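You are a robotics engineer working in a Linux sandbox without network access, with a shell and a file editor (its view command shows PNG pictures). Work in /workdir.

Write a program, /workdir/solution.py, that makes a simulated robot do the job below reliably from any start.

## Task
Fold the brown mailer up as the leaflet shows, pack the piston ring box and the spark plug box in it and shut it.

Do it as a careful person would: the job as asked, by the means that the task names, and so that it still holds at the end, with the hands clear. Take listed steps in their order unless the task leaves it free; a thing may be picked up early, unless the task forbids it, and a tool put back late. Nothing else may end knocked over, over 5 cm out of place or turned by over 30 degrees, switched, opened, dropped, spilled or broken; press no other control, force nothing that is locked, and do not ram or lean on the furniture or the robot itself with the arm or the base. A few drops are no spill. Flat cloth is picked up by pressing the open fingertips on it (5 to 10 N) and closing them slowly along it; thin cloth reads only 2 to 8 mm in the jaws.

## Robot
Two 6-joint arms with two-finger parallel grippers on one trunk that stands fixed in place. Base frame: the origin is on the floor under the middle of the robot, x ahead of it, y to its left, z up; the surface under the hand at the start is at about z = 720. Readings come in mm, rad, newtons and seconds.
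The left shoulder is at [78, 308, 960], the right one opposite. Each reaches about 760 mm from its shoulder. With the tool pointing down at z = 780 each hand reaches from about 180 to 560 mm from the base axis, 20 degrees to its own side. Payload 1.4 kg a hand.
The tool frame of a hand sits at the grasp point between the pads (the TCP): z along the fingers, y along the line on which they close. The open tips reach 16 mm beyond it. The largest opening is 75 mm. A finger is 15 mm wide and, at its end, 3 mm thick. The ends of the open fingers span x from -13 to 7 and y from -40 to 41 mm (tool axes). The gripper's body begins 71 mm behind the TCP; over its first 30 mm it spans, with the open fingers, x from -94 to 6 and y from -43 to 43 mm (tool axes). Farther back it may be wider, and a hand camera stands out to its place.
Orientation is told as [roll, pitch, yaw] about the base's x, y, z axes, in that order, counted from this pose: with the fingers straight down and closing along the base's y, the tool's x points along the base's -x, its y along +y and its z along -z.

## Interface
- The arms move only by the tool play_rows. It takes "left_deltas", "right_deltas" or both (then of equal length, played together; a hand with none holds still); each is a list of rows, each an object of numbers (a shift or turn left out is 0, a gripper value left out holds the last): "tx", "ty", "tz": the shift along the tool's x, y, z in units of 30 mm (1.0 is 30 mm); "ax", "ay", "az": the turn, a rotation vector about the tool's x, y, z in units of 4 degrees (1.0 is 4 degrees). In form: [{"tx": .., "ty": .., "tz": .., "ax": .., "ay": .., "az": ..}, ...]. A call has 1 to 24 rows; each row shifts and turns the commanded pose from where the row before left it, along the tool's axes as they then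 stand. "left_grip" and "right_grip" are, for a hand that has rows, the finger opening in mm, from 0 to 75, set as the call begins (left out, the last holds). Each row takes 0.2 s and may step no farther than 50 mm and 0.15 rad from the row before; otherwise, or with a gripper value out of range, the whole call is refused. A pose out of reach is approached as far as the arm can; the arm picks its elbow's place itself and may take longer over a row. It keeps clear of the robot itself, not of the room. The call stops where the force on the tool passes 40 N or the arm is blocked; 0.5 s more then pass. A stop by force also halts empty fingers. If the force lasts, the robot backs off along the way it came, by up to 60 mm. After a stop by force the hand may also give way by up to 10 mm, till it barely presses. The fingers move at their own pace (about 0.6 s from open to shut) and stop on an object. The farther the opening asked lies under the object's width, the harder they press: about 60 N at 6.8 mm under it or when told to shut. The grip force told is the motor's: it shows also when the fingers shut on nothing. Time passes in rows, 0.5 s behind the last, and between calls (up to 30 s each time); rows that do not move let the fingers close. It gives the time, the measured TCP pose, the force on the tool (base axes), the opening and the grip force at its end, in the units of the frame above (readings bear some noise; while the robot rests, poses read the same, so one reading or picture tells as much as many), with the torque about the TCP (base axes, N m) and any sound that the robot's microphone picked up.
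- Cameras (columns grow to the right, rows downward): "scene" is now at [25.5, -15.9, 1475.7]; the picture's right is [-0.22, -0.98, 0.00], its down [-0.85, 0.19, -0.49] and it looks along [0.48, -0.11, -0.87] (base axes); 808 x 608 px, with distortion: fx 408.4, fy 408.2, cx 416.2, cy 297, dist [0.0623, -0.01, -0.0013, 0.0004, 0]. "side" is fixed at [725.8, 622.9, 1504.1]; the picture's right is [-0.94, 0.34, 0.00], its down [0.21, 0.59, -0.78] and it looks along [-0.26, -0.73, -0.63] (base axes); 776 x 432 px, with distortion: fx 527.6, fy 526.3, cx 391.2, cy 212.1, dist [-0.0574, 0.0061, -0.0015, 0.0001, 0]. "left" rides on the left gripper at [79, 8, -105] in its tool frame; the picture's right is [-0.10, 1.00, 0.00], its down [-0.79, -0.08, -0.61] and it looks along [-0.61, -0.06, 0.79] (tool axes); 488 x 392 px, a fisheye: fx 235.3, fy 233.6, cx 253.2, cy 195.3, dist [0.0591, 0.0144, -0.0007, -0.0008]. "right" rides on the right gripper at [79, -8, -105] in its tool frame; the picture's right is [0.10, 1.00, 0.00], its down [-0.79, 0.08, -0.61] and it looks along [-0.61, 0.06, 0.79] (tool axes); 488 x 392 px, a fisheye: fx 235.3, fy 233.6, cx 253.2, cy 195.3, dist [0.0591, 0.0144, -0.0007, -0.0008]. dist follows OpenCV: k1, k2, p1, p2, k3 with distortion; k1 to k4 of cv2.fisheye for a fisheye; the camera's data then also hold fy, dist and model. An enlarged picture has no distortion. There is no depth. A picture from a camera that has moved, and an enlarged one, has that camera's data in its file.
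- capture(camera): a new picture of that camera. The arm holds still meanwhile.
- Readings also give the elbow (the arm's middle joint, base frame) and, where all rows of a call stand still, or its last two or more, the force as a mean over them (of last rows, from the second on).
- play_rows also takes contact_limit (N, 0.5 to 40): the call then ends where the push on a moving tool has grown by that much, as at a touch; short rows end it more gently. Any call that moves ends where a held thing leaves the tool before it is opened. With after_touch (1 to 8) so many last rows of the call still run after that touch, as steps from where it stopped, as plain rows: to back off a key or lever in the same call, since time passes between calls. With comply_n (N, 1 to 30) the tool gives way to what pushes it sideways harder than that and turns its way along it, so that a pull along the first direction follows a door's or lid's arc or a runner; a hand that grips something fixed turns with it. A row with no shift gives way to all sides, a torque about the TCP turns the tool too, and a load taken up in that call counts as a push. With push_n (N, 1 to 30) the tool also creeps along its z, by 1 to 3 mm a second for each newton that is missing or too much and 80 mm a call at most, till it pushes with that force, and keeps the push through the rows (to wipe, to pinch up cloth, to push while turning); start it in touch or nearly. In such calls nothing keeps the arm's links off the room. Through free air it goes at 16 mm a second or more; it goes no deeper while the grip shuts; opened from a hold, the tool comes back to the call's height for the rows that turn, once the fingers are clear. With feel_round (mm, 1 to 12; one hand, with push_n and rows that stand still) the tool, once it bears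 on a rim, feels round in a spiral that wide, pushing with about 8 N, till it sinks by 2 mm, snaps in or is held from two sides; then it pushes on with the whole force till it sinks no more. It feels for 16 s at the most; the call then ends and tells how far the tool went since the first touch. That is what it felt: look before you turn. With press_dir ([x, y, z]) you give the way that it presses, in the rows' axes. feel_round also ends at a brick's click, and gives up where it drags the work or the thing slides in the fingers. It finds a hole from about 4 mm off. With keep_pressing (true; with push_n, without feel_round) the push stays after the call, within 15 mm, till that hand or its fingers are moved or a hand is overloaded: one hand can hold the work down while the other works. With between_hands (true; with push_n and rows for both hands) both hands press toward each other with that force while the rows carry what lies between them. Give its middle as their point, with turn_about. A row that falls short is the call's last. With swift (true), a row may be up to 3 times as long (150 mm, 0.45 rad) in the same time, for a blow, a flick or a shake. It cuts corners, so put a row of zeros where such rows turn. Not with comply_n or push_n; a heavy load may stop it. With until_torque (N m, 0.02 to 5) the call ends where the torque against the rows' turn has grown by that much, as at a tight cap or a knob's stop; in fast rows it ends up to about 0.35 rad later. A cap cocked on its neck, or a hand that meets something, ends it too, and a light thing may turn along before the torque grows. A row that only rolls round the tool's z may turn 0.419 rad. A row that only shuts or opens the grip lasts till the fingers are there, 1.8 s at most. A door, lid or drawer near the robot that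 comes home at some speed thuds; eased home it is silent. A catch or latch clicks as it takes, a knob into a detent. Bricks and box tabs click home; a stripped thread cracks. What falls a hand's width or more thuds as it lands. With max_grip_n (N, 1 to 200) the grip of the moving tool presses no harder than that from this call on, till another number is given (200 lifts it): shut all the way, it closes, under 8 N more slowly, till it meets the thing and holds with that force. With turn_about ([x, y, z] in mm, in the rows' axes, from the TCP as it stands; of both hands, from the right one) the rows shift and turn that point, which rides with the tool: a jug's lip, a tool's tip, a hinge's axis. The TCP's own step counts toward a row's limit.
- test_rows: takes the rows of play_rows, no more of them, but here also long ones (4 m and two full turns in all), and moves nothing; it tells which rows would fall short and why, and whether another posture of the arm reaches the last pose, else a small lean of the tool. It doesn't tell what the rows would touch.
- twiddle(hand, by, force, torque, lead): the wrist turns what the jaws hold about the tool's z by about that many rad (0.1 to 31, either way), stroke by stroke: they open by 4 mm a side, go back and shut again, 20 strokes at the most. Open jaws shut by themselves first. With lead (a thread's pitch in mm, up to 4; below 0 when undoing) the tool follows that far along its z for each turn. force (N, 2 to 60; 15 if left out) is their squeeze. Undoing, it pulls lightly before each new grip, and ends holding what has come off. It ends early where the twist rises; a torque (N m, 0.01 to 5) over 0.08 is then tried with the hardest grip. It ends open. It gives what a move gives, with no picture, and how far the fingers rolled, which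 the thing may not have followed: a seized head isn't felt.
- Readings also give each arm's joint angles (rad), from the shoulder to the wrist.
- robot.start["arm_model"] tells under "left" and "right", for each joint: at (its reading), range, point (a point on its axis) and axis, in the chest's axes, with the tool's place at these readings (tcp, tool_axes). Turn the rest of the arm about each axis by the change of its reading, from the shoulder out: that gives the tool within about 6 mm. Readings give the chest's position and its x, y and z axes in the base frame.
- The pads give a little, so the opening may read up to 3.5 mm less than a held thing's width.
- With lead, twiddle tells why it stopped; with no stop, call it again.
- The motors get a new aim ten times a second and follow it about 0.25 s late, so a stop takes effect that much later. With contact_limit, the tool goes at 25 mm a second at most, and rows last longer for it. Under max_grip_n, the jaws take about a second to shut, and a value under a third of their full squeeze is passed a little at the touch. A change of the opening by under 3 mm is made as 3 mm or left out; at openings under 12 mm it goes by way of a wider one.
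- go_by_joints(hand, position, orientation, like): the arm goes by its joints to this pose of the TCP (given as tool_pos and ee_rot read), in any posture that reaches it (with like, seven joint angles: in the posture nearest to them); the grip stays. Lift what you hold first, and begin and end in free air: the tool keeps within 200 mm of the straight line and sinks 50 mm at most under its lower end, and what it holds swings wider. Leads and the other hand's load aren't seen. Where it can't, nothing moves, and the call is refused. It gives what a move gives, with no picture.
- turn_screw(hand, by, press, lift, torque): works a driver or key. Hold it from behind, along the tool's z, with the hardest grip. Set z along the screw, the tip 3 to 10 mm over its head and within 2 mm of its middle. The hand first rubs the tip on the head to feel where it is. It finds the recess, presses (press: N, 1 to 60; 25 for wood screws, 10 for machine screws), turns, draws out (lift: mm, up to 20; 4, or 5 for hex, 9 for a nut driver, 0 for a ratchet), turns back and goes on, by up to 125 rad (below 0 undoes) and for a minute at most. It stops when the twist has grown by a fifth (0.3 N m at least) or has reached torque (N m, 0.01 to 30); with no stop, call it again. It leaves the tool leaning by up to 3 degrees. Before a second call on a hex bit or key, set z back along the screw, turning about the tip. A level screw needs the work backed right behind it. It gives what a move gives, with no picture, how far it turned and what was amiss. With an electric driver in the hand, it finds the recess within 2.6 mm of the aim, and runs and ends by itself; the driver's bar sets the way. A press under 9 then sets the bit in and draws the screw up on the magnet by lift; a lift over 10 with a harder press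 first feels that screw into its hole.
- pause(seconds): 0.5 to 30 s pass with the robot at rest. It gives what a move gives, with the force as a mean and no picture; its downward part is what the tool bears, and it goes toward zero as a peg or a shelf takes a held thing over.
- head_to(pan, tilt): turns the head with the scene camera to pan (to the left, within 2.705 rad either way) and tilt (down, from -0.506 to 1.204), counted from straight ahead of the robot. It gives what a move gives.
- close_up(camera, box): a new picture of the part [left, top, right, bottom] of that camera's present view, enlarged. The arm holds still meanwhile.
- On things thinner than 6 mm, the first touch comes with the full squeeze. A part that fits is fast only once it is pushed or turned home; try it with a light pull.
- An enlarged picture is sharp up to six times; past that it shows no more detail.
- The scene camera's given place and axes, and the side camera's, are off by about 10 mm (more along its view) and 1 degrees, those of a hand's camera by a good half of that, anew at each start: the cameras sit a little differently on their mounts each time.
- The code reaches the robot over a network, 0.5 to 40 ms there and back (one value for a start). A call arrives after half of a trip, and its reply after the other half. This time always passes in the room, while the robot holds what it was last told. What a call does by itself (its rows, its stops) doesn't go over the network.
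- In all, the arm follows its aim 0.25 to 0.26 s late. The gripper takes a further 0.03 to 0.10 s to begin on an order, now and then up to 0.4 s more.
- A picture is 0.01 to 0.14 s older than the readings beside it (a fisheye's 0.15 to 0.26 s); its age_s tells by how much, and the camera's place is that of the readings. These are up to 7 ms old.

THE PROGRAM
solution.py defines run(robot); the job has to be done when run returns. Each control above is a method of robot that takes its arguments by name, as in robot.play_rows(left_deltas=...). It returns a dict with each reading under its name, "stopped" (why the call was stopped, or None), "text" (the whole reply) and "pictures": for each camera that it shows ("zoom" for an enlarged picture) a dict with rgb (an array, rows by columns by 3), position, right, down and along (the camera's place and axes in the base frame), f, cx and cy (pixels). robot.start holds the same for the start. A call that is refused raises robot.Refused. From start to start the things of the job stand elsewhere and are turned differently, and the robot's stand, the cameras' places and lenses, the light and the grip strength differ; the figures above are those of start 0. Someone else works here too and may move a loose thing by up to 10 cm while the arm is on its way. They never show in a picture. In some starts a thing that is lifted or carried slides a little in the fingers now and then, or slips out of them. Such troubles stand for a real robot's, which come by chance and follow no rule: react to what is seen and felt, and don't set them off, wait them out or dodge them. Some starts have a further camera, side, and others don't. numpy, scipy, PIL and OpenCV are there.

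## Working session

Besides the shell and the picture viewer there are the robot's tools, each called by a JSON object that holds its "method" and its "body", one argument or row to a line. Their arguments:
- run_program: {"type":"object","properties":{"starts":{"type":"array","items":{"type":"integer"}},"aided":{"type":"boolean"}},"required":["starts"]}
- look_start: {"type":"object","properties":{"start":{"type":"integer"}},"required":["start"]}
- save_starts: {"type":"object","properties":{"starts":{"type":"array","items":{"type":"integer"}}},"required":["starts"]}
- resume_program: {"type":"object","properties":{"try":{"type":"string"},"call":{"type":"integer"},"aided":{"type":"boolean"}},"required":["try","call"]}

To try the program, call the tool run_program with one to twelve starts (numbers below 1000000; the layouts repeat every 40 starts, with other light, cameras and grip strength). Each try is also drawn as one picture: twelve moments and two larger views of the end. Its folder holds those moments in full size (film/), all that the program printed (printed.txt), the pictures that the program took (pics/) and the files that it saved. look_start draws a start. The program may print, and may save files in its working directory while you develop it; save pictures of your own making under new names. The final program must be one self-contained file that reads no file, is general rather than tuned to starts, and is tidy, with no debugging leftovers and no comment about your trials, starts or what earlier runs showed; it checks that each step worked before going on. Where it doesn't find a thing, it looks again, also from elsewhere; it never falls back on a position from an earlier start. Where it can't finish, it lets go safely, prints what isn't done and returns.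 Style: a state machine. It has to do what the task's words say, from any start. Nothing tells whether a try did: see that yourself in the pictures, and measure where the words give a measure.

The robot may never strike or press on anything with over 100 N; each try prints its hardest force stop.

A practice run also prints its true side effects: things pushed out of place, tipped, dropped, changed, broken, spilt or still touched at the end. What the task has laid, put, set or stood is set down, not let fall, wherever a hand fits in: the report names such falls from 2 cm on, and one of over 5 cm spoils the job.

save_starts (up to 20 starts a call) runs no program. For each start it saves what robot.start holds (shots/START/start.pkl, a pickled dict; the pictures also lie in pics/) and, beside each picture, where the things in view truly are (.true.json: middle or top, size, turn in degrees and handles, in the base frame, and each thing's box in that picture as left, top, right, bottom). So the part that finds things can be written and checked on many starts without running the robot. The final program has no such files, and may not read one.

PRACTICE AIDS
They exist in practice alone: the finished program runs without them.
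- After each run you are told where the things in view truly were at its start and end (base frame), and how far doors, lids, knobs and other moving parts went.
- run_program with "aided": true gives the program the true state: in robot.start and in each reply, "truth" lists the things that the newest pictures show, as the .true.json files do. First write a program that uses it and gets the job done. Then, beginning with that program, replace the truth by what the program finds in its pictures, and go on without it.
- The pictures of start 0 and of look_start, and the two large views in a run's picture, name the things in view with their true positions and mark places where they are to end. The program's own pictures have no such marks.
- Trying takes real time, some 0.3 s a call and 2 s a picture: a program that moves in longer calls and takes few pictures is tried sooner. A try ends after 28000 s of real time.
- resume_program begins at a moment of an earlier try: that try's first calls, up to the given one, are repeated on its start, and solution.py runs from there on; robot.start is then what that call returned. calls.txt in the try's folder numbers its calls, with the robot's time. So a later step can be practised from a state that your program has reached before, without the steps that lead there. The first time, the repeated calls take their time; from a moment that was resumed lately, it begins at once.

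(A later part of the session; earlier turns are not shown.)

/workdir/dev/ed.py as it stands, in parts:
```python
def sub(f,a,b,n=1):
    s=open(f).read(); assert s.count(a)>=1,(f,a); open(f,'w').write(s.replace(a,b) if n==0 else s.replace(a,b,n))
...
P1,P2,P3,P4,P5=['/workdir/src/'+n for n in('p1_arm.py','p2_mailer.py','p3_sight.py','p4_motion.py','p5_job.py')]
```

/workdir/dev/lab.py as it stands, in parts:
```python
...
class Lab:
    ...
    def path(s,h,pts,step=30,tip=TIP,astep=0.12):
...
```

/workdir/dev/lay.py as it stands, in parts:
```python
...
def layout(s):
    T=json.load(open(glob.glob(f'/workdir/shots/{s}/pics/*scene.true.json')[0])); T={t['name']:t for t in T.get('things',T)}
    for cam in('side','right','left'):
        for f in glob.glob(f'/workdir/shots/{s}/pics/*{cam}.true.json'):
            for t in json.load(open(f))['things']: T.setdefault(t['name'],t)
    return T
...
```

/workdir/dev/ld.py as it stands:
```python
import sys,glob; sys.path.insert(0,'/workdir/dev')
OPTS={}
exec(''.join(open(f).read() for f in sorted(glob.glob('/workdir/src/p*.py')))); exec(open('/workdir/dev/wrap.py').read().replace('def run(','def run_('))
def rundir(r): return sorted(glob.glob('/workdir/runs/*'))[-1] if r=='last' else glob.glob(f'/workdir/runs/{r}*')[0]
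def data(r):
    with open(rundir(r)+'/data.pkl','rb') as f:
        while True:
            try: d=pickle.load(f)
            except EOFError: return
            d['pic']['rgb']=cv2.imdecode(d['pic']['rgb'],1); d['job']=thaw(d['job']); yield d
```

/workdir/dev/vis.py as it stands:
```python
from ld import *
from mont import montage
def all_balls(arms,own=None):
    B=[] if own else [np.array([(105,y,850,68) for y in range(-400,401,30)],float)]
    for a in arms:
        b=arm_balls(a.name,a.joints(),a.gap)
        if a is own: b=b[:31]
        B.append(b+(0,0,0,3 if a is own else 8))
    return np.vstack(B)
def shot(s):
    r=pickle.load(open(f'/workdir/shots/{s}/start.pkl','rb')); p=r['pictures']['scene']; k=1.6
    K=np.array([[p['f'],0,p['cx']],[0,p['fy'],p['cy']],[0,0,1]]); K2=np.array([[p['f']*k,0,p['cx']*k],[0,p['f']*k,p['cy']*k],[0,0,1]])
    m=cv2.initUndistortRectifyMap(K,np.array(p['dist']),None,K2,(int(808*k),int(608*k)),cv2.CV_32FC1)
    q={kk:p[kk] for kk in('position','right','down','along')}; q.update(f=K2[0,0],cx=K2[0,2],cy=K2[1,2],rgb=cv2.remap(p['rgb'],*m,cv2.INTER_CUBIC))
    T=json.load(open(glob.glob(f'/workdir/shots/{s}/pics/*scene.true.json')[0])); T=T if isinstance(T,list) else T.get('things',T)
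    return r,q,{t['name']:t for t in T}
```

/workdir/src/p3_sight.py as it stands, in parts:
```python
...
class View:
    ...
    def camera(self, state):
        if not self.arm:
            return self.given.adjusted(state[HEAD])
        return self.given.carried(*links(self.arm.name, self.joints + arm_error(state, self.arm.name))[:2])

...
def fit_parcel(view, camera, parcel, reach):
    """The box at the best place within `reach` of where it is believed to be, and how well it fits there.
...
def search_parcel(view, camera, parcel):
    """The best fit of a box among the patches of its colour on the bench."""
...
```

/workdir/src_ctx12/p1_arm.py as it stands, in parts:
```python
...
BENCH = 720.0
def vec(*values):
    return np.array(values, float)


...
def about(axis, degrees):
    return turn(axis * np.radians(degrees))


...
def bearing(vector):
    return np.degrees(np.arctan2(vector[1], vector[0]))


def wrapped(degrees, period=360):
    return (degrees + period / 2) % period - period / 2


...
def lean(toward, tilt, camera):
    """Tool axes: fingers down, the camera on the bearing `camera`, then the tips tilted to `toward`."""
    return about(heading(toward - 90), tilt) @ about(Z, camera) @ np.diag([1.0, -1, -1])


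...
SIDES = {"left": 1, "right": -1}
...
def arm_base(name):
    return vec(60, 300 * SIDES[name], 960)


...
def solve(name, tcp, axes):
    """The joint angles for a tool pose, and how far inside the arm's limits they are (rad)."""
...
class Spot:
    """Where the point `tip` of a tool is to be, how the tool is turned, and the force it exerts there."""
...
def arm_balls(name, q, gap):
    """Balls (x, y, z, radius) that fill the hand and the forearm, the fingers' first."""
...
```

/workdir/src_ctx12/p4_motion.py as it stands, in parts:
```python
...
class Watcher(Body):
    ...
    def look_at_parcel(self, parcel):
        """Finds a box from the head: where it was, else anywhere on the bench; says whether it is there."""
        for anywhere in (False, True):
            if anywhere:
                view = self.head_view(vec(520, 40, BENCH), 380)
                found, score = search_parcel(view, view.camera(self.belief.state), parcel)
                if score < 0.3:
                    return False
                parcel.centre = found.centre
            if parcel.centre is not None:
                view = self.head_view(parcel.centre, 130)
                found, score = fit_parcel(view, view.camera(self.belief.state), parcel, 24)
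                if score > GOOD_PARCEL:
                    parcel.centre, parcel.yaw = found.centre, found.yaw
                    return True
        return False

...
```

```bash
cd /workdir; cat src/p1_arm.py src/p2_mailer.py
```

```text
"""Folds the brown mailer, packs the two small boxes in it and shuts it.

Lengths are in mm and forces in N. The mailer's own frame has its origin under the middle of its
floor, X to its right, Y toward its lid and Z up; hinge angles are in degrees, 0 when flat.
"""
import time
from collections import Counter
from dataclasses import dataclass, field, replace
from itertools import islice, product, takewhile

import cv2
import numpy as np
from scipy.spatial.transform import Rotation

# ------------------------------------------------------------------ geometry

X, Y, Z = np.eye(3)
BENCH = 720.0


def vec(*values):
    return np.array(values, float)


def unit(vector):
    return vector / (np.linalg.norm(vector, axis=-1, keepdims=True) + 1e-12)


def turn(vector):
    """The rotation matrix of a rotation vector."""
    return cv2.Rodrigues(np.asarray(vector, float))[0]


def turn_vector(axes):
    return Rotation.from_matrix(axes).as_rotvec()


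def about(axis, degrees):
    return turn(axis * np.radians(degrees))


def heading(degrees):
    return vec(np.cos(np.radians(degrees)), np.sin(np.radians(degrees)), 0)


def bearing(vector):
    return np.degrees(np.arctan2(vector[1], vector[0]))


def wrapped(degrees, period=360):
    return (degrees + period / 2) % period - period / 2


def steps(first, last, step):
    return np.linspace(first, last, int(np.ceil(abs(last - first) / step)) + 1)


def lean(toward, tilt, camera):
    """Tool axes: fingers down, the camera on the bearing `camera`, then the tips tilted to `toward`."""
    return about(heading(toward - 90), tilt) @ about(Z, camera) @ np.diag([1.0, -1, -1])


# ------------------------------------------------------------------ arms

SIDES = {"left": 1, "right": -1}
LOW = vec(-2.583, -1.536, 0.26, -1.536, 0.035, -2.059)
HIGH = vec(3.019, 2.059, 3.054, 1.536, 3.107, 2.059)
UPPER_ARM, FOREARM, FOREARM_KINK = 264.0, np.hypot(245, 60), np.arctan2(60, 245)
FLANGE_TO_TCP = vec(166.3, 0, -44)
FLANGE_TO_TOOL = np.array([[0, 0, 1.0], [0, 1, 0], [-1, 0, 0]])
POINTING_DOWN = np.diag([-1.0, 1, -1])
GAINS = vec(80, 80, 80, 10, 10, 10)                          # N m / rad
FLEX = np.radians([0.11, 0.06, 0.11, 0.4, 0.5, 0.5])         # rad / N m, behind the encoders
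SAG = np.radians([0, 0.11, 0.33, 0.55, 0.5, 0.5])            # the same under the arm's own weight
BACKLASH = np.radians([0.2, 0.22, 0.23, 0.22, 0.12, 0.6])
PLAY = BACKLASH + np.radians([0.2, 0.6, 0.35, 0.35, 0.3, 0.25])   # backlash and friction together
TIP = vec(0, 0, 15.5)


def arm_base(name):
    return vec(60, 300 * SIDES[name], 960)


def links(name, q):
    """The TCP, the tool's axes, and a point and the axis of each joint."""
    mirror = -SIDES[name]
    base = arm_base(name)
    swivel = turn(Z * mirror * q[0])
    shoulder = base + swivel @ vec(20, 0, 0)
    elbow = shoulder + swivel @ turn(Y * q[1]) @ vec(0, 0, UPPER_ARM)
    fore = swivel @ turn(Y * (q[1] + q[2] - np.pi / 2))
    knuckle = elbow + fore @ vec(245, 0, 60)
    pitched = fore @ turn(Y * q[3])
    wrist = knuckle + pitched @ vec(74, 0, 0)
    yawed = pitched @ turn(Z * -mirror * (q[4] - np.pi / 2))
    flange = yawed @ turn(X * mirror * q[5])
    across = swivel[:, 1]
    return (wrist + flange @ FLANGE_TO_TCP, flange @ FLANGE_TO_TOOL,
            np.array([base, shoulder, elbow, knuckle, wrist, wrist]),
            np.array([Z * mirror, across, across, across, -mirror * pitched[:, 2], mirror * yawed[:, 0]]))


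def solve(name, tcp, axes):
    """The joint angles for a tool pose, and how far inside the arm's limits they are (rad)."""
    mirror = -SIDES[name]
    flange = axes @ FLANGE_TO_TOOL.T
    wrist = tcp - flange @ FLANGE_TO_TCP - arm_base(name)
    azimuth = np.arctan2(wrist[1], wrist[0])
    swivel = turn(Z * azimuth)
    along = swivel.T @ flange[:, 0]
    sideways, pitch = np.arcsin(np.clip(along[1], -1, 1)), np.arctan2(-along[2], along[0])
    pitched = swivel @ turn(Y * pitch)
    knuckle = swivel.T @ (wrist - 74 * pitched[:, 0]) - vec(20, 0, 0)
    span = np.hypot(knuckle[0], knuckle[2])
    bend = np.arccos(np.clip((span ** 2 - UPPER_ARM ** 2 - FOREARM ** 2) / (2 * UPPER_ARM * FOREARM), -1, 1))
    shoulder = (np.arctan2(knuckle[0], knuckle[2])
                - np.arctan2(FOREARM * np.sin(bend), UPPER_ARM + FOREARM * np.cos(bend)))
    elbow = bend + FOREARM_KINK
    roll = (pitched @ turn(Z * sideways)).T @ flange
    q = vec(mirror * azimuth, shoulder, elbow, pitch - (shoulder + elbow - np.pi / 2),
            np.pi / 2 - mirror * sideways, mirror * np.arctan2(roll[2, 1], roll[1, 1]))
    return q, min((q - LOW).min(), (HIGH - q).min(), (UPPER_ARM + FOREARM - 4 - span) / 150)


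def tool_pose(reply, name):
    axes = Rotation.from_euler("xyz", reply[name + "_ee_rot"]).as_matrix() @ POINTING_DOWN
    return np.array(reply[name + "_tool_pos"], float), axes


@dataclass
class Spot:
    """Where the point `tip` of a tool is to be, how the tool is turned, and the force it exerts there."""
    point: np.ndarray
    axes: np.ndarray
    force: np.ndarray = field(default_factory=lambda: np.zeros(3))
    tip: np.ndarray = field(default_factory=lambda: TIP)

    @property
    def tcp(self):
        return self.point - self.axes @ self.tip

    def shifted(self, by):
        return replace(self, point=self.point + by, force=np.zeros(3))


class Setback(Exception):
    """A step did not go as planned; it can be tried again."""


class Arm:
    """Turns true poses of the fingers into commands for soft joints with friction and wrong zeros."""

    def __init__(self, name, reply):
        self.name = name
        self.offset = np.zeros(6)
        self.read(reply)
        self.start_over()

    def read(self, reply):
        self.reading = tool_pose(reply, self.name)
        self.motors = solve(self.name, *self.reading)[0]
        self.gap = reply[self.name + "_finger_gap"]

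    def start_over(self):
        """Goes on from where the arm stands, as after a stop."""
        self.sent = self.reading
        self.lead, self.slack, self.load = np.zeros((3, 6))
        self.wanted = self.joints()
        self.goal = self.spot()

    def bending(self, q, load):
        """What the true joint angles have beyond the motors' readings."""
        tcp, axes, points, directions = links(self.name, q)
        middles = np.vstack([(points[1:4] + points[2:5]) / 2, points[4], tcp + axes @ vec(-38, 0, -110)])
        weights = 9.81e-3 * vec(1.3, 1.0, 0.45, 0.4, 0.75)
        levers = np.cross(directions[:, None], middles[None] - points[:, None])[..., 2]
        gravity = -(np.triu(levers, -1) * weights).sum(1)
        return self.offset + SAG * gravity - FLEX * load - self.slack

    def joints(self):
        return self.motors + self.bending(self.motors, self.load)

    def spot(self, tip=TIP):
        tcp, axes = links(self.name, self.joints())[:2]
        return Spot(tcp + axes @ tip, axes, tip=tip)

    def joints_for(self, spot):
        return solve(self.name, spot.tcp, spot.axes)[0]

    def margin(self, spot):
        """How far inside their limits the motors are at a spot."""
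        q, margin = solve(self.name, spot.tcp, spot.axes)
        q = q - self.offset
        return min(margin, (q - LOW).min(), (HIGH - q).min())

    def command(self):
        q = self.wanted - self.bending(self.wanted, self.load) + self.lead - self.slack + self.load / GAINS
        return links(self.name, np.clip(q, LOW + 0.02, HIGH - 0.02))[:2]

    def step_to(self, spot):
        q, margin = solve(self.name, spot.tcp, spot.axes)
        if margin < -0.1 or spot.point[2] < BENCH - 3:
            raise Setback(f"the {self.name} hand cannot reach {spot.point.round()}")
        points, directions = links(self.name, q)[2:]
        self.lead = np.clip(self.lead + 8 * (q - self.wanted), -PLAY, PLAY)
        self.slack = self.lead * BACKLASH / PLAY
        self.load = np.cross(directions, (spot.point - points) / 1000) @ spot.force
        self.wanted, self.goal = q, spot
        return self.command()

    def follow(self, spots, pace):
        """Commands for straight lines through the spots, `pace` mm a row."""
        commands = []
        for spot in spots:
            old = self.goal
            start = old.tcp + old.axes @ spot.tip
            twist = turn_vector(old.axes.T @ spot.axes)
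            rows = int(np.ceil(max(1, np.linalg.norm(spot.point - start) / pace, np.linalg.norm(twist) / 0.12,
                                   np.linalg.norm(spot.force - old.force) / (1 + pace / 5))))
            for share in np.arange(1, rows + 1) / rows:
                commands.append(self.step_to(Spot(
                    start + (spot.point - start) * share, old.axes @ turn(twist * share),
                    old.force + (spot.force - old.force) * share, spot.tip)))
        return commands

    def swing(self, path):
        """Commands for a path of joint angles through free air."""
        poses = [links(self.name, q)[:2] for q in path]
        return [self.step_to(Spot(tcp + axes @ TIP, axes)) for tcp, axes in poses]

    def miss(self):
        return self.goal.point - self.spot(self.goal.tip).point

    def nudge(self):
        """A command that makes up for what the joints still lack of the last spot."""
        lack = self.wanted - self.joints()
        way = np.sign(lack)
        lead = way * np.maximum(0.8 * PLAY, way * (self.lead + lack - self.slack) + BACKLASH)
        self.lead = np.where(abs(lack) > np.radians(0.12), np.clip(lead, -4 * PLAY, 4 * PLAY), self.lead)
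        return [self.command()]

    def rows(self, commands):
        """The rows of play_rows for the commands; one that is too long is cut up."""
        rows = []
        for tcp, axes in commands:
            (start, old), twist = self.sent, turn_vector(self.sent[1].T @ axes)
            pieces = int(max(np.linalg.norm(tcp - start) / 48, np.linalg.norm(twist) / 0.145)) + 1
            for piece in range(pieces):
                shift = (old @ turn(twist * piece / pieces)).T @ (tcp - start) / pieces
                values = [*shift / 30, *np.degrees(twist / pieces) / 4]
                rows.append(dict(zip(("tx", "ty", "tz", "ax", "ay", "az"), map(float, values))))
            self.sent = tcp, axes
        return rows


def arm_balls(name, q, gap):
    """Balls (x, y, z, radius) that fill the hand and the forearm, the fingers' first."""
    tcp, axes, points, directions = links(name, q)
    hand = [(x, side * (gap / 2 + max(0, (10 - z) * 0.16)), z, radius) for side in (1, -1) for x, z, radius in
            ((0, 10, 5), (-3, -2, 8), (-14, -14, 9), (-2, -18, 8), (-8, -36, 14), (-32, -36, 14),
             (-8, -58, 16), (-40, -58, 16), (-76, -60, 16))]
    hand += [(x, y, -82, 19) for x in (-10, -44, -78) for y in (-28, 0, 28)]
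    hand += [(-44, 0, z, 31) for z in (-110, -135, -160, -185)]
    hand += [(x, SIDES[name] * x / 10, -120, 8) for x in (5, 25, 45, 62)] + [(80, 8 * SIDES[name], -118, 18)]
    hand = np.array(hand, float)
    hand[:, :3] = hand[:, :3] @ axes.T + tcp
    forearm = [(*(points[3] + (points[2] - points[3]) * share + 15 * Z), 42) for share in np.linspace(0.15, 1, 7)]
    motor = directions[4] * SIDES[name]
    wrist = [(*(points[4] + 72 * motor), 31), (*(points[4] + 68 * motor + 0.28 * (points[3] - points[4])), 31),
             (*(points[4] + 10 * motor), 32), (*(0.8 * points[3] + 0.2 * points[4] + 7 * motor), 46)]
    return np.vstack([hand, wrist, forearm])


def finger_ridges():
    """Points along the four edges of the shut fingers."""
    heights = np.arange(15.5, -54, -1.5)
    back = np.interp(-heights, [-15.5, 30, 53], [-6, -45, -92])
    half = np.interp(-heights, [-15.5, 12, 53], [2.3, 7, 24])
    return np.vstack([np.c_[x, side * half, heights] for x in (back, np.full_like(back, 6)) for side in (1, -1)])


FINGER_RIDGES = finger_ridges()


def standing(point, axes):
    """A hand whose fingertips stand on a level surface at a point."""
    return Spot(point, axes, tip=TIP - np.clip(8 * axes[2], -1, 1) * (6, 2.3, 0))


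def gap_to_trunk(balls):
    outside = np.maximum(abs(balls[:, :3] - vec(20, 0, 840)) - vec(108, 400, 22), 0)
    return (np.linalg.norm(outside, axis=1) - balls[:, 3]).min() - 40


def gap_between(balls, others):
    distances = np.linalg.norm(balls[:, None, :3] - others[None, :, :3], axis=2)
    return (distances - balls[:, None, 3] - others[None, :, 3]).min()


# ------------------------------------------------------------------ the mailer

CARD = 2.8
HALF_WIDTH, HALF_DEPTH, HEIGHT = 85.7, 50.5, 58.8
EAR_HINGE, EAR_LENGTH = 82.4, 46.0
LID_LENGTH, LID_HALF_WIDTH, WING_LENGTH, TUCK_LENGTH = 97.7, 74.4, 49.8, 53.6
OUTER_WALL, WALL_TOP, INNER_WALL = 59.0, 6.9, 56.2
LEFT, RIGHT = -1, 1


@dataclass
class Panel:
    """A piece of the flat blank with the hinge that joins it to its parent."""
    parent: str
    pivot: np.ndarray
    axis: np.ndarray
    outline: np.ndarray


def sided(side, name):
    return ("right " if side == RIGHT else "left ") + name


def make_panels():
    def symmetric(half):
        return np.array(half + [(-x, y) for x, y in half[::-1]])

    ear = np.array([(82.4, 53.8), (124.5, 53.8), (128.4, 57.7), (128.4, 91.3), (104, 106.2), (82.4, 107.4)])
    wing = np.array([(74.4, 112.1), (85, 114.2), (95, 119.3), (105, 128), (115, 140), (124.2, 153.8),
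                     (124.2, 183.6), (74.4, 201)])
    outer = np.array([(85.7, -50.5), (90, -52), (144.7, -52), (144.7, 52), (90, 52), (85.7, 50.5)])
    top = np.array([(144.7, -47.8), (151.6, -47.8), (151.6, 47.8), (144.7, 47.8)])
    inner = np.array([(151.6, -47.8), (207.8, -44.8), (207.8, 44.8), (151.6, 47.8)])
    panels = {
        "floor": Panel(None, 0 * X, X, symmetric([(85.7, -50.5), (85.7, 50.5)])),
        "front wall": Panel("floor", -50.5 * Y, -X, symmetric(
            [(3.3, -99), (8.5, -102.8), (11, -109.4), (82.4, -109.4), (82.4, -50.5)])),
        "back wall": Panel("floor", 50.5 * Y, X, symmetric([(82.4, 50.5), (82.4, 109.3)])),
        "lid": Panel("back wall", 109.3 * Y, X, symmetric([(74.4, 109.3), (74.4, 207)])),
        "tuck flap": Panel("lid", 207 * Y, X, symmetric(
            [(69.9, 207), (69.9, 238.6), (68.1, 247.1), (63.4, 254.1), (56.3, 258.9), (48, 260.6)]))}
    for side in (LEFT, RIGHT):
        for name, parent, hinge, outline in (
                ("front ear", "front wall", 82.4, ear * (1, -1)), ("back ear", "back wall", 82.4, ear),
                ("outer wall", "floor", 85.7, outer), ("wall top", sided(side, "outer wall"), 144.7, top),
                ("inner wall", sided(side, "wall top"), 151.6, inner), ("lid wing", "lid", 74.4, wing)):
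            panels[sided(side, name)] = Panel(parent, side * hinge * X, -side * Y, outline * (side, 1))
    return panels


PANELS = make_panels()
NAMES = list(PANELS)
FLOOR_CORNERS = np.c_[PANELS["floor"].outline, np.zeros(4)]


RASTER_ORIGIN = vec(215, 115)
SLOTS = [np.array([(80.7, -11), (76.3, -11), (76.3, 11), (80.7, 11)]) * (side, 1) for side in (LEFT, RIGHT)]


def blank_raster():
    """The flat blank at half a millimetre a cell: which panel lies there."""
    raster = np.full((770, 860), -1, np.int16)
    for index, outline in [*enumerate(panel.outline for panel in PANELS.values()), *((-1, slot) for slot in SLOTS)]:
        cv2.fillPoly(raster, [((outline + RASTER_ORIGIN) * 16).astype(np.int32)], index, shift=3)
    return raster


BLANK = blank_raster()


def panel_at(points):
    columns, rows = np.moveaxis((points[..., :2] + RASTER_ORIGIN) * 2 + 0.5, -1, 0)
    return BLANK[np.clip(rows, 0, BLANK.shape[0] - 1).astype(int), np.clip(columns, 0, BLANK.shape[1] - 1).astype(int)]


def inside(outline, points):
    a, b = outline, np.roll(outline, -1, 0)
    x, y = points[:, :1], points[:, 1:2]
    crossing = a[:, 0] + (y - a[:, 1]) * (b[:, 0] - a[:, 0]) / (b[:, 1] - a[:, 1] + 1e-12)
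    return (((a[:, 1] > y) != (b[:, 1] > y)) & (x < crossing)).sum(1) % 2 == 1


def distance_to(outline, points):
    """Distance in the plane from points to a polygon, 0 inside it."""
    edges = np.roll(outline, -1, 0) - outline
    offsets = points[:, None, :2] - outline
    shares = np.clip((offsets * edges).sum(2) / (edges ** 2).sum(1), 0, 1)
    return np.linalg.norm(offsets - shares[..., None] * edges, axis=2).min(1) * ~inside(outline, points)


def panel_frames(angles):
    """For each panel the rotation and shift from the flat blank's mid-plane to the mailer's frame."""
    frames = {"floor": (np.eye(3), Z * CARD / 2)}
    for name, panel in PANELS.items():
        if panel.parent:
            fold = about(panel.axis, angles.get(name, 0))
            axes, shift = frames[panel.parent]
            frames[name] = axes @ fold, axes @ (panel.pivot - fold @ panel.pivot) + shift
    return frames


def on_panel(name, angles, x, y, z=0):
    """Where a point of the flat blank gets to, and its panel's axes."""
    axes, shift = panel_frames(angles)[name]
    return axes @ vec(x, y, z) + shift, axes


def against(angles, point, axes, force=0.0, off=0.0, face=1):
    """Shut fingers that push on the card's outer face (-1: inner), their tip at a point of the blank and never lower."""
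    place, panel = on_panel(NAMES[panel_at(vec(*point))], angles, *point)
    in_plane = [index for index, (other, _) in enumerate(panel_frames(angles).values()) if other[:, 2] @ panel[:, 2] > 0.95]
    panel = panel * (1, 1, face)
    normal = panel[:, 2]
    back = unit(-normal + Z * max(0, normal[2]))
    ridges, way = (FINGER_RIDGES - TIP) @ axes.T @ panel + CARD / 2 * Z, back @ panel
    depths = -ridges[:, 2] / way[2]
    on_card = np.isin(panel_at((ridges + depths[:, None] * way)[:, :2] + point), in_plane)
    push = normal - 0.5 * min(0, axes[:, 2] @ normal) * axes[:, 2]
    return Spot(place + (depths[on_card].max(initial=CARD / 2) + off) * back, axes, force * push / (push @ normal))


@dataclass
class Mailer:
    centre: np.ndarray
    yaw: float
    angles: dict = field(default_factory=lambda: dict.fromkeys(NAMES[1:], 0.0))

    @property
    def axes(self):
        return about(Z, self.yaw)

    def to_base(self, points):
        return points @ self.axes.T + self.centre

    def from_base(self, points):
        return (points - self.centre) @ self.axes

    def placed(self, spot):
        axes = self.axes
        return Spot(self.to_base(spot.point), axes @ spot.axes, axes @ spot.force, spot.tip)

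    def gaps_to(self, balls):
        """For each panel how far it is from the nearest of the balls."""
        points, gaps = self.from_base(balls[:, :3]), {}
        for name, (axes, shift) in panel_frames(self.angles).items():
            flat = (points - shift) @ axes
            gaps[name] = (np.hypot(distance_to(PANELS[name].outline, flat), flat[:, 2]) - balls[:, 3]).min() - CARD / 2
        return gaps


@dataclass
class Parcel:
    """One of the two boxes to be packed; its yaw is the bearing of its length."""
    name: str
    size: np.ndarray
    green: bool
    berth: float            # where along X it is to lie in the mailer
    centre: np.ndarray = None
    yaw: float = 0.0
    held: bool = False
    packed: bool = False

    def ball(self):
        """One ball that holds the box however it is turned."""
        return vec(*self.centre[:2], BENCH, np.linalg.norm(self.size[:2]) / 2)[None]

    def balls(self):
        spans = (self.size - self.size[2]) / 2
        grid = np.array(list(product(*(steps(-span, span, 14) for span in spans))))
        return np.c_[grid @ about(Z, self.yaw).T + self.centre, np.full(len(grid), 0.75 * self.size[2])]

    def gap_to(self, balls):
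        if self.centre is None:
            return np.inf
        outside = np.maximum(abs((balls[:, :3] - self.centre) @ about(Z, self.yaw)) - self.size / 2, 0)
        return (np.linalg.norm(outside, axis=1) - balls[:, 3]).min()
```

```bash
cd /workdir; grep -n "^def \|^class " src/p3_sight.py; sed -n '/^def parcel_scores/,/^def find_bench_edge/p' src/p3_sight.py; cat dev/ed.py; cat dev/build.py | head -120
```

```text
5:class Camera:
48:def sample(image, pixels):
54:def profiles(image, pixels, normals, offsets):
58:def smooth(picture):
62:def colour_cast(picture):
69:def best_offsets(strengths, slopes, offsets, spreads):
81:def robust_step(jacobian, misses, weights, scales, prior, away):
91:def finger_outline():
101:def fit_mount(camera):
119:def blank_edges():
142:def lineage(name):
155:def hinge_index(name):
159:def mailer_of(state):
164:def arm_error(state, name):
168:class Shape:
185:def screened(eye, points, balls):
193:class Edges:
205:class View:
291:class Belief:
381:def cuboid_edges():
392:def tint(colours, parcel):
398:def parcel_scores(view, camera, parcel, places, width):
415:def fit_parcel(view, camera, parcel, reach):
431:def bench_grid(cell, height=0.0):
435:def search_parcel(view, camera, parcel):
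446:def find_bench_edge(view, camera, on_bench):
def parcel_scores(view, camera, parcel, places, width):
    """How well a box's outline fits the picture at each place (x, y, z, yaw), looking `width` pixels to both sides."""
    centres, axes = places[:, :3], Rotation.from_euler("z", places[:, 3:], True).as_matrix()
    points = np.einsum("hij,epj->hepi", axes, CUBE_POINTS * parcel.size) + centres[:, None, None]
    faces = (np.einsum("hij,efj,hei->hef", axes, CUBE_FACES, camera.position - points[:, :, 2]) > 0).sum(2)[..., None]
    pixels = camera.project(points)
    normals = unit(pixels[:, :, 3:4] - pixels[:, :, 1:2])[..., ::-1] * (1, -1)
    normals = normals * np.sign(((pixels - camera.project(centres)[:, None, None]) * normals).sum(-1, keepdims=True))
    inner, outer = (sample(view.colours, (pixels + by * normals).reshape(len(places), -1, 2)).reshape(*pixels.shape[:3], 3)
                    for by in (-width, width))
    contrast = np.tanh(np.linalg.norm(inner - outer, axis=-1) / (0.4 * np.maximum(inner, outer).sum(-1) + 20) * 2)
    seen = ~screened(camera.position, points[:, :, 2].reshape(-1, 3), view.balls).reshape(faces.shape) & camera.sees(points)
    lengths = np.linalg.norm(pixels[:, :, 4] - pixels[:, :, 0], axis=-1)[..., None] * (faces > 0)
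    fits = np.where(faces == 1, contrast + tint(inner, parcel) - 1.5 * tint(outer, parcel), 0.6 * contrast)
    return (fits * seen * lengths).sum((1, 2)) / (5 * lengths.sum((1, 2)))


def fit_parcel(view, camera, parcel, reach):
    """The box at the best place within `reach` of where it is believed to be, and how well it fits there.

    A hand's camera is near enough to tell by the box's size how high it lies, too.
    """
    place, ray = vec(*parcel.centre, parcel.yaw), parcel.centre - camera.position
    scale, moves = camera.picture["f"] / np.linalg.norm(ray), np.eye(4)
    moves[2, :3] = ray / ray[2] * bool(view.arm)
    for span, step, rise, swing, notch in ((reach, 4, 6, 90, 10), (4, 1.5, 6, 10, 3.5), (1.5, 0.5, 2, 3, 1)):
        shifts, rises = steps(-span, span, step), steps(-rise, rise, 1.5 * step) if view.arm else [0]
        places = place + np.array(list(product(shifts, shifts, rises, steps(-swing, swing, notch)))) @ moves
        scores = parcel_scores(view, camera, parcel, places, max(1.3, 0.8 * step * scale))
        place = places[scores.argmax()]
    return replace(parcel, centre=place[:3], yaw=place[3]), scores.max()


def bench_grid(cell, height=0.0):
    return np.stack(np.meshgrid(np.arange(-150, 1050, cell), np.arange(-800, 600, cell), BENCH + height), -1)[:, :, 0]


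def search_parcel(view, camera, parcel):
    """The best fit of a box among the patches of its colour on the bench."""
    grid = bench_grid(2, parcel.size[2] / 2)
    own = (tint(sample(view.colours, camera.project(grid)), parcel) > 0.5) & camera.sees(grid) & (grid[..., 0] < 900)
    count, _, sizes, middles = cv2.connectedComponentsWithStats(cv2.dilate(own.astype(np.uint8), np.ones((5, 5))))
    patches = sorted(range(1, count), key=lambda patch: -sizes[patch, cv2.CC_STAT_AREA])[:4]
    fits = [fit_parcel(view, camera, replace(parcel, centre=grid[int(middles[patch, 1]), int(middles[patch, 0])]), 28)
            for patch in patches if sizes[patch, cv2.CC_STAT_AREA] > 60]
    return max(fits, key=lambda fit: fit[1], default=(parcel, 0))


def find_bench_edge(view, camera, on_bench):
def sub(f,a,b,n=1):
    s=open(f).read(); assert s.count(a)>=1,(f,a); open(f,'w').write(s.replace(a,b) if n==0 else s.replace(a,b,n))
def between(f,a,b,new):
    s=open(f).read(); i=s.index(a); j=s.index(b,i); open(f,'w').write(s[:i]+new+s[j:])
P1,P2,P3,P4,P5=['/workdir/src/'+n for n in('p1_arm.py','p2_mailer.py','p3_sight.py','p4_motion.py','p5_job.py')]
"""build.py [final | aid [TRY CALL [STATE]]] [-s STOPSTATE] : concatenates src into solution.py"""
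import sys,glob,json
a=sys.argv[1:]; opts={}
while len(a)>1 and a[-2].startswith('--'): opts[a[-2][2:]]=a[-1]; a=a[:-2]
code=''.join(open(f).read() for f in sorted(glob.glob('/workdir/src/p*.py')))
open('/workdir/dev/sol.py','w').write(code)
if a and a[0]!='final':
    opts.update(mode=a[0],src=a[1] if len(a)>1 else None,call=int(a[2]) if len(a)>2 else None,state=a[3] if len(a)>3 else None)
    code+=f"\nOPTS={opts!r}\n"+open('/workdir/dev/wrap.py').read()
if a: open('/workdir/solution.py','w').write(code)
```

```bash
cd /workdir; cat dev/dryall.py; cat dev/wrap.py; cat dev/lay.py
```

```text
"""dryall.py STARTS [--from STATE] [--stop STATE] [--target x,y] [-v]: whole job against a perfect robot with true places"""
import sys; from lay import *
A=sys.argv[1:]; V='-v' in A; A=[a for a in A if a!='-v']; O={}
while len(A)>1 and A[-2].startswith('--'): O[A[-2][2:]]=A[-1]; A=A[:-2]
EDG=json.load(open('/workdir/dev/edges.json'))
class Fake:
    Refused=ZeroDivisionError
    def __init__(s,start): s.start=start; s.n=0; s.rows=0; s.worst={}
    def bind(s,job): s.job=job; s.gaps={a.name:a.gap for a in job.arms.values()}; s.pose={a.name:a.sent for a in job.arms.values()}
    def reply(s):
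        r={'stopped':None,'text':'click'}
        for a in s.job.arms.values():
            q=a.wanted-a.bending(a.wanted,a.load); p,R=links(a.name,q)[:2]
            r.update({a.name+'_tool_pos':p,a.name+'_ee_rot':Rotation.from_matrix(R@POINTING_DOWN).as_euler('xyz'),a.name+'_finger_gap':s.gaps[a.name]})
        return r
    def go_by_joints(s,hand,position,orientation,like): s.pose[hand]=vec(*position),Rotation.from_euler('xyz',orientation).as_matrix()@POINTING_DOWN; return s.reply()
    def play_rows(s,**kw):
        s.n+=1; job=s.job
        for a in job.arms.values():
            if a.name+'_grip' in kw:
                s.gaps[a.name]=g=kw[a.name+'_grip']
                for p in job.parcels:
                    if g==0 and kw['max_grip_n']==14 and np.linalg.norm(p.centre-a.goal.point)<30: s.gaps[a.name]=abs(a.goal.axes[:,1]@about(Z,p.yaw))@p.size; s.cam=(p,p.yaw-bearing(a.goal.axes[:,1]))
                if g==75 and getattr(s,'cam',None): s.cam[0].yaw=s.cam[1]+bearing(a.goal.axes[:,1]); s.cam=None
            if a.name+'_deltas' not in kw: continue
            p,R=s.pose[a.name]; mg=tr=og=bk=999; o=job.other(a); ob=arm_balls(o.name,solve(o.name,*s.pose[o.name])[0],s.gaps[o.name]); both=o.name+'_deltas' in kw
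            for d in kw[a.name+'_deltas']:
                s.rows+=1; g=lambda k:d.get(k,0); p=p+R@vec(g('tx'),g('ty'),g('tz'))*30; R=R@turn(np.radians(vec(g('ax'),g('ay'),g('az'))*4))
                q,m=solve(a.name,p,R); b=arm_balls(a.name,q,s.gaps[a.name]); mg=min(mg,m); tr=min(tr,gap_to_trunk(b)); og=min(og,999 if both else gap_between(b,ob)); bk=min(bk,job.gap_to_back(b))
            s.pose[a.name]=p,R; b=arm_balls(a.name,a.wanted,s.gaps[a.name]); z=(b[18:,2]-b[18:,3]).min()-720; mg=min(mg,a.margin(a.goal))
            fr=sys._getframe(); names=[]
            while fr: names.append(fr.f_code.co_name); fr=fr.f_back
            who=next(n for n in names if n not in('play_rows','call','play_together','play','move','work','settle','set_grip','drive'))
            for k,v,lim in(('reach',mg*100,int(O.get('lim',6))),('trunk',tr,8),('arms',og,10),('back',bk,0),('z',z,4)):
                if v<lim:
                    key=(job.state,k,a.name[0],who); s.worst[key]=min(s.worst.get(key,999),round(v))
            if V: print(f"  [{s.n}] {job.state} {who} {a.name[0]} n{len(kw[a.name+'_deltas'])} reach {mg:.2f} trunk {tr:.0f} other {og:.0f} z {z:.0f}",job.mailer.from_base(a.goal.point))
        return s.reply()
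    def __getattr__(s,k):
        if k=='cam': raise AttributeError
        return lambda **kw: s.reply()
class FV:
    balls=None
    def camera(s,*a): return None
import ld; G=ld.Job.run.__globals__; G['fit_parcel']=lambda v,c,p,r:(p,1.)
class Dry(Job):
    def __init__(s,robot,n):
        Body.__init__(s,robot); s.belief=Belief(); s.n=n; T=layout(n); s.log=[]
        s.parcels=[Parcel(k,vec(*z),g,b,vec(*T[k]['centre']),T[k]['yaw']) for k,z,g,b in(('piston ring box',(66,55,16),True,-19),('spark plug box',(85,24,20),False,34))]
        s.state,s.stage='find',STAGES[0]; s.target=s.pinning=None; m=T['brown mailer']; s.belief.state[PLACE]=*m['centre'][:2],m['yaw']; s.adopt()
    def survey(s):
        for a in s.arms.values(): s.go_by_joints(a,rest_spot(a.name))
        for a in s.arms.values(): s.calibrate(a)
        a,o=EDG[str(s.n)]; s.edge=heading(a),o
    def find(s):
        r=Job.find(s)
        if 'target' in O: x,y,*a=eval(O['target']); s.target=Mailer(vec(x,y,720),a[0] if a else -90)
        return r
    def sight(s,*a,**k): return FV()
    def push(s,side,hinge,stroke,aim,goal,e): Job.push(s,side,hinge,stroke,aim,goal,e); s.expect({hinge:80 if 'tuck' in hinge else goal})
    def carry(s,p,g,pl): s.log.append(f"{p.name[0]}{g[0].name[0]}{g[2]}>{pl.point[0]:.0f},{pl.point[1]:.0f}"); Job.carry(s,p,g,pl)
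    def pull_nearer(s,p): s.log.append(p.name[0]+'PULL'); Job.pull_nearer(s,p)
    def put_in(s,p,a): s.log.append('in '+a.name[0]); Job.put_in(s,p,a)
    def tuck_in(s,side): s.log.append(f'shut {side}'); Job.tuck_in(s,side)
    def look(s):
        if s.state=='shut': s.expect({'lid':90})
for k in('peek','look_at_parcels','look_at_parcel','tell','note','search_mailer','sight_parcel'): setattr(Dry,k,lambda *a,**k:None)
for n in map(int,A):
    r=Fake(pickle.load(open(f'/workdir/shots/{n}/start.pkl','rb'))); job=Dry(r,n); r.bind(job); t=time.time(); err=''
    try:
        while job.state not in('done',O.get('stop')): job.state=job.step()
    except Setback as e: err=f'SETBACK {job.state}: {e}'
    print(n,f"e{EDG[str(n)][1]:.0f}",job.target and job.target.centre[:2].round(),' '.join(job.log),f'| {r.n}c {r.rows}r {time.time()-t:.0f}s',err)
    if r.worst: print('     ','; '.join(f"{k[0]}/{k[3]} {k[2]} {k[1]} {v}" for k,v in r.worst.items()))
import sys,os,pickle,glob,time,types,json
sys.path.insert(0,'/workdir/dev')
import lab as OLD
np.set_printoptions(precision=1,suppress=True,linewidth=200)
LONG={v:k for k,v in OLD.SHORT.items()}
class Tap:
    "counts calls, keeps truth, saves pictures with their context"
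    def __init__(s,robot,n=0): s.r=robot; s.Refused=robot.Refused; s.start=robot.start; s.n=n; s.fresh={}; s.job=None; s.last=robot.start
    def __getattr__(s,name):
        def f(**kw):
            s.n+=1; r=getattr(s.r,name)(**kw)
            for l in r['text'].split('\n'):
                if any(w in l for w in('sound','heard','out of reach','click','thud')): print(f'   [{s.n}] TEXT',l[:200])
            if r.get('stopped'): print(f'   [{s.n}] STOP',r['stopped'])
            if 'left_tool_pos' in r: s.last=r
            if name=='play_rows' and s.job:
              for a in [a for a in s.job.arms.values() if a.name+'_deltas' in kw]:
                a.read(r); A=s.job.mailer.axes if s.job.mailer else np.eye(3); o=s.job.mailer.centre if s.job.mailer else 0
                with open('log.txt','a') as fh: print(f"[{s.n}] {a.name[0]} n{len(kw[a.name+'_deltas'])} goal",(a.goal.point-o)@A,'ff',a.goal.force@A,'miss',a.miss()@A,'rot',np.degrees(turn_vector(a.goal.axes@a.spot().axes.T))@A,'F',np.array(r[a.name+'_ft_force'])@A,'g',a.gap,r[a.name+'_grip_force'],'| lead',np.degrees(a.lead),'lack',np.degrees(a.wanted-a.joints()),file=fh)
            if r.get('pictures') and name in('capture','close_up'):
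                s.fresh={t['name']:t for t in r.get('truth',[])}
                for k,c in r['pictures'].items():
                    j=s.job; c=dict(c); c['rgb']=cv2.imencode('.png',c['rgb'])[1]
                    with open('data.pkl','ab') as fh: pickle.dump(dict(n=s.n,name=name,kw=kw,pic=c,truth=s.fresh,state=j.state,job=freeze(j)),fh)
            return r
        return f
class P(pickle.Pickler):
    def persistent_id(s,o):
        if isinstance(o,Tap): return 'tap'
        if isinstance(o,type) and globals().get(o.__name__) is o and o.__module__==Tap.__module__: return 'C'+o.__name__
def freeze(o):
    import io,copyreg
    def enc(x,memo):
        if id(x) in memo: return memo[id(x)]
        if isinstance(x,Tap): return None
        if type(x).__module__==Tap.__module__:
            d=memo[id(x)]={'__class':type(x).__name__}; d.update({k:enc(v,memo) for k,v in vars(x).items()}); return d
        if type(x) is dict: return {k:(np.zeros(v.shape[:2]+(0,),np.uint8) if k=='rgb' else enc(v,memo)) for k,v in x.items()}
        if type(x) in(list,tuple): return type(x)(enc(v,memo) for v in x)
        return x
    return pickle.dumps(enc(o,{}))
def thaw(b):
    def dec(x,memo):
        if id(x) in memo: return memo[id(x)]
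        if type(x) is dict and '__class' in x:
            o=memo[id(x)]=object.__new__(globals()[x['__class']]); o.__dict__.update({k:dec(v,memo) for k,v in x.items() if k!='__class'}); return o
        if type(x) is dict: return {k:dec(v,memo) for k,v in x.items()}
        if type(x) in(list,tuple): return type(x)(dec(v,memo) for v in x)
        return x
    return dec(pickle.loads(b),{})
def angles_text(A): return ' '.join(f"{OLD.SHORT[k]}={v:.0f}" for k,v in A.items() if abs(v)>1.5)
def overlay(view,state,k=1.0):
    im=cv2.resize((255*(view.given.picture['rgb'][...,::-1]/255.)**.7).astype(np.uint8),None,fx=k,fy=k,interpolation=cv2.INTER_CUBIC)
    e=view.edges(state); a=view.agreement(e)
    for u,f,g,dk in zip(e.pixels,e.free,a,e.dark): cv2.circle(im,tuple(((u+.5)*k*8-4).astype(int)),10 if dk else 6,((0,255,0) if f else (255,255,0)) if g>.5 else ((0,0,255) if f else (255,0,255)),-1,cv2.LINE_AA,3)
    return im
def truth_text(s,compare=False):
    T=s.robot.fresh; m=T.get('brown mailer'); A={k:T['brown mailer '+k]['now'] for k in NAMES[1:] if 'brown mailer '+k in T}; B=s.mailer.angles
    t=f"box {m['centre'][0]:.0f},{m['centre'][1]:.0f},{m['centre'][2]-721:.0f} {m['yaw']:.0f} t{m['tilt']} | " if m else ''
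    if not T: return f"est {s.mailer.centre[0]:.0f},{s.mailer.centre[1]:.0f} {s.mailer.yaw:.0f} | "+angles_text(B)
    for k in ('piston ring box','spark plug box'):
        if m and k in T and np.linalg.norm(np.subtract(T[k]['centre'],m['centre']))<160: t+=f"{k[:5]} {(np.subtract(T[k]['centre'],(*m['centre'][:2],720))@about(Z,m['yaw']))} {wrapped(T[k]['yaw']-m['yaw']-90,180):.0f} | "
    if A.get('left inner wall',0)>90 and A.get('right inner wall',0)>90: A={k:v for k,v in A.items() if k.split()[-1] in('lid','wing','flap') or k in('front wall','back wall')}
    return t+' '.join(f"{OLD.SHORT[k]}={v:.0f}"+(f"[{B[k]:.0f}]" if compare and abs(B[k]-v)>(1.5 if k in('back wall','front wall') else 5) else '') for k,v in A.items() if abs(v)>2.5 or compare and abs(B[k]-v)>5)
def explain(s,view,needed=GOOD_SHARE,orig=Watcher.explain,fit=Belief.fit):
    got=[]; Belief.fit=lambda b,v:got.append(fit(b,v)) or got[0]; a=view.arm
    def tip(st): tcp,ax=links(a.name,view.joints+arm_error(st,a.name))[:2]; return mailer_of(st).from_base(tcp+ax@TIP)
    old=s.belief.state.copy()
    if a: old[SLACK[a.name]]=np.degrees(a.offset)-old[ZEROS[a.name]]
    ok=orig(s,view,needed); Belief.fit=fit; st,_,share=got[0]
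    cv2.imwrite(f"v{s.robot.n:03d}_{s.state}_{a.name if a else 'scene'}.jpg",overlay(view,st,1.5 if a else 1))
    if a:
        t=f"[{s.robot.n}] sight {a.name[0]} {share:.2f} corr {tip(st)-tip(old)}"
        if not ok or abs(tip(st)-tip(old)).max()>7: print(t)
        else: print(t,file=open('log.txt','a'))
    else: print(f"[{s.robot.n}] LOOK {share:.2f}",truth_text(s,True) if s.mailer else '')
    return ok
Watcher.explain=explain
def peek(s,tag='',side=False):
    if OPTS['mode']!='aid': return
    if side and not hasattr(s,'sidecam'): s.sidecam={k:v for k,v in s.call('capture',camera='side')['pictures']['side'].items() if k!='rgb'}
    if side:
        u=OLD.project(s.sidecam,s.mailer.to_base(vec(0,0,50)))[0]; h=60; im=s.call('close_up',camera='side',box=[int(u[0]-h*1.33),int(u[1]-h),int(u[0]+h*1.33),int(u[1]+h)])['pictures']['zoom']['rgb']
    else: im=s.head_view(s.mailer.to_base(vec(0,10,40)),150).given.picture['rgb']
    cv2.imwrite(f"v{s.robot.n:03d}_{tag}_peek.jpg",im[...,::-1]); print(f'[{s.robot.n}] peek {tag}',truth_text(s))
Job.peek=peek
def tell(s,arm,tag=''):
    m=s.mailer; print(f'   [{s.robot.n}] {tag} {arm.name[0]} goal',m.from_base(arm.goal.point),'miss',arm.miss()@m.axes,'F',np.array(s.robot.last[arm.name+'_ft_force'])@m.axes,'gap',arm.gap,s.robot.last.get(arm.name+'_grip_force'))
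Job.tell=tell
exec(open('/workdir/dev/exp.py').read())
def patch(job):
    for p,b in zip(job.parcels,(-19,34)): p.berth=b
    job.clicks=getattr(job,'clicks',0); job.stage=getattr(job,'stage',job.state if job.state in STAGES else STAGES[0])
    for a in job.arms.values():
        if not hasattr(a,'slack'): a.slack=BACKLASH*np.clip(a.lead/PLAY,-1,1)
def run(robot):
    import builtins
    def quiet(*a,file=None):
        t=' '.join(map(str,a))
        if file: return builtins.print(t,file=file)
        with open('trace.txt','a') as f: builtins.print(t,file=f)
        if OPTS.get('quiet') is None or t.startswith(('Setback','Not done','The ')): builtins.print(f'[{tap.n}] '*t.startswith('Setback')+t)
    globals().update(print=quiet,PATIENCE=int(OPTS.get('patience',0)))
    if OPTS['src']:
        src=glob.glob(f"/workdir/runs/{OPTS['src']}*")[0]; job=thaw(pickle.load(open(src+'/state.pkl','rb'))[OPTS['call']]); tap=job.robot=Tap(robot,OPTS['call']); patch(job)
        if OPTS['state']: job.state=OPTS['state']
        if 'target' in OPTS: x,y,a=eval(OPTS['target']); job.target=Mailer(vec(x,y,720),a)
    else:
        tap=Tap(robot); job=Job(tap)
    tap.job=job; hist={}; step=type(job).step
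    def logged(s):
        hist[tap.n]=freeze(s); pickle.dump(hist,open('state.pkl','wb'))
        stamp=f"{time.strftime('%H:%M:%S')} t={tap.last['clock']:.0f} cpu={time.process_time():.0f}"
        if s.state==OPTS.get('stop'): print(f'== [{tap.n}] stop before',s.state,stamp); raise SystemExit
        if s.state=='park' and tap.n<40: print('edge',bearing(s.edge[0]).round(1),round(s.edge[1]),'target',s.target.centre,[(p.centre.round(),round(p.yaw)) for p in s.parcels])
        print(f'== [{tap.n}]',s.state,stamp); return step(s)
    type(job).step=logged
    try: job.run()
    except SystemExit: pass
    builtins.print('END',tap.n,job.state,time.strftime('%H:%M:%S'),f'cpu={time.process_time():.0f}')
Job.note=lambda s,*a:print(f'   [{s.robot.n}]',*a)
"""true layouts of the saved starts"""
from vis import *
def layout(s):
    T=json.load(open(glob.glob(f'/workdir/shots/{s}/pics/*scene.true.json')[0])); T={t['name']:t for t in T.get('things',T)}
    for cam in('side','right','left'):
        for f in glob.glob(f'/workdir/shots/{s}/pics/*{cam}.true.json'):
            for t in json.load(open(f))['things']: T.setdefault(t['name'],t)
    return T
if __name__=='__main__':
    for s in range(30):
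        T=layout(s); print(s,{n:(T[n]['centre'][:2],T[n].get('size'),T[n].get('yaw')) if s==3 else T[n]['centre'][:2] for n in T if not n.startswith('brown') and 'box' not in n and (s==3 or n in('lapping stick','leaflet','wire brush'))})
```

```bash
cd /workdir; cp -r src src_ctx13_start; python3 - <<'E'
import sys; sys.path.insert(0,'dev')
from ed import *
sub(P2,'''    def ball(self):
        """One ball''','''    def lying_at(self, x, y):
        return replace(self, centre=vec(x, y, BENCH + self.size[2] / 2))

    def extent(self, direction):
        """How long the box is along a direction."""
        return abs(direction @ about(Z, self.yaw)) @ self.size

    def ball(self):
        """One ball''')
sub(P1,"spot.point[2] < BENCH - 3","spot.point[2] < BENCH - 12")
sub(P4,"found, score = search_parcel(view, view.camera(self.belief.state), parcel)\n                if score < 0.3:","found, score = search_parcel(view, view.camera(self.belief.state), parcel)\n                if score < 0.3:")
sub(P4,"fit_parcel(view, view.camera(self.belief.state), parcel, 24)","fit_parcel(view, view.camera(self.belief.state), parcel.lying_at(*parcel.centre[:2]), 24)")
E
cd dev; cat > t_far.py <<'E'
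from lay import *
for s in range(30):
    T=layout(s); m=T['brown mailer']
    for k in('piston ring box','spark plug box'):
        c=vec(*T[k]['centre']); d={n:np.linalg.norm((c-arm_base(n))[:2]) for n in SIDES}; n=min(d,key=d.get)
        if d[n]>600: print(s,k[:5],c[:2],n,round(d[n]),'yaw-radial',round(wrapped(T[k]['yaw']-bearing(c-arm_base(n)),180)),'mailer',m['centre'][:2],m['yaw'])
for tilt,cam in((30,0),(38,0),(45,0),(51,0),(55,0),(55,45),(60,60),(62,85),(70,85),(75,85),(80,85),(50,180),(60,120),(70,120)):
    best=0
    for r in range(500,800,5):
        sp=Spot(arm_base('left')*(1,1,0)+vec(r,0,730),lean(0,tilt,180+cam)); q,mg=solve('left',sp.tcp,sp.axes)
        if mg>0.06: best=r; b=arm_balls('left',q,0); z=(b[6:9,2]-b[6:9,3]).min()-720,(b[18:,2]-b[18:,3]).min()-720
    print(tilt,cam,best,np.round(z))
E
python3 t_far.py
```

```text
0 spark [645.  56.] left 634 yaw-radial -68 mailer [309.0, -171.0] -146.0
2 spark [618.  41.] left 615 yaw-radial -58 mailer [426.0, -179.0] -89.0
3 pisto [723. -55.] right 707 yaw-radial 17 mailer [435.0, -150.0] -140.0
4 pisto [631. 113.] left 601 yaw-radial -43 mailer [258.0, -100.0] -110.0
9 spark [621. -60.] right 610 yaw-radial -60 mailer [330.0, -179.0] -109.0
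10 pisto [640. -15.] right 646 yaw-radial -75 mailer [351.0, -81.0] -117.0
12 spark [624.  55.] left 615 yaw-radial 34 mailer [473.0, -201.0] -84.0
13 pisto [641.  46.] left 634 yaw-radial -72 mailer [364.0, -98.0] -151.0
16 spark [677.  36.] left 671 yaw-radial 27 mailer [329.0, -86.0] -112.0
19 pisto [646.  19.] left 650 yaw-radial 65 mailer [387.0, -256.0] -118.0
20 spark [657. -47.] right 648 yaw-radial 38 mailer [370.0, -141.0] -104.0
22 pisto [658. 115.] left 626 yaw-radial -21 mailer [356.0, -105.0] -119.0
26 pisto [ 662. -171.] right 616 yaw-radial -22 mailer [335.0, -203.0] -154.0
30 0 610 [62. 68.]
38 0 645 [57. 48.]
45 0 670 [52. 30.]
51 0 690 [46. 14.]
55 0 705 [43.  3.]
55 45 710 [34. 18.]
60 60 725 [26. 18.]
62 85 730 [20. 13.]
70 85 740 [10. -1.]
75 85 740 [  3. -10.]
80 85 735 [ -3. -19.]
50 180 0 [ -3. -19.]
60 120 0 [ -3. -19.]
70 120 0 [ -3. -19.]
```

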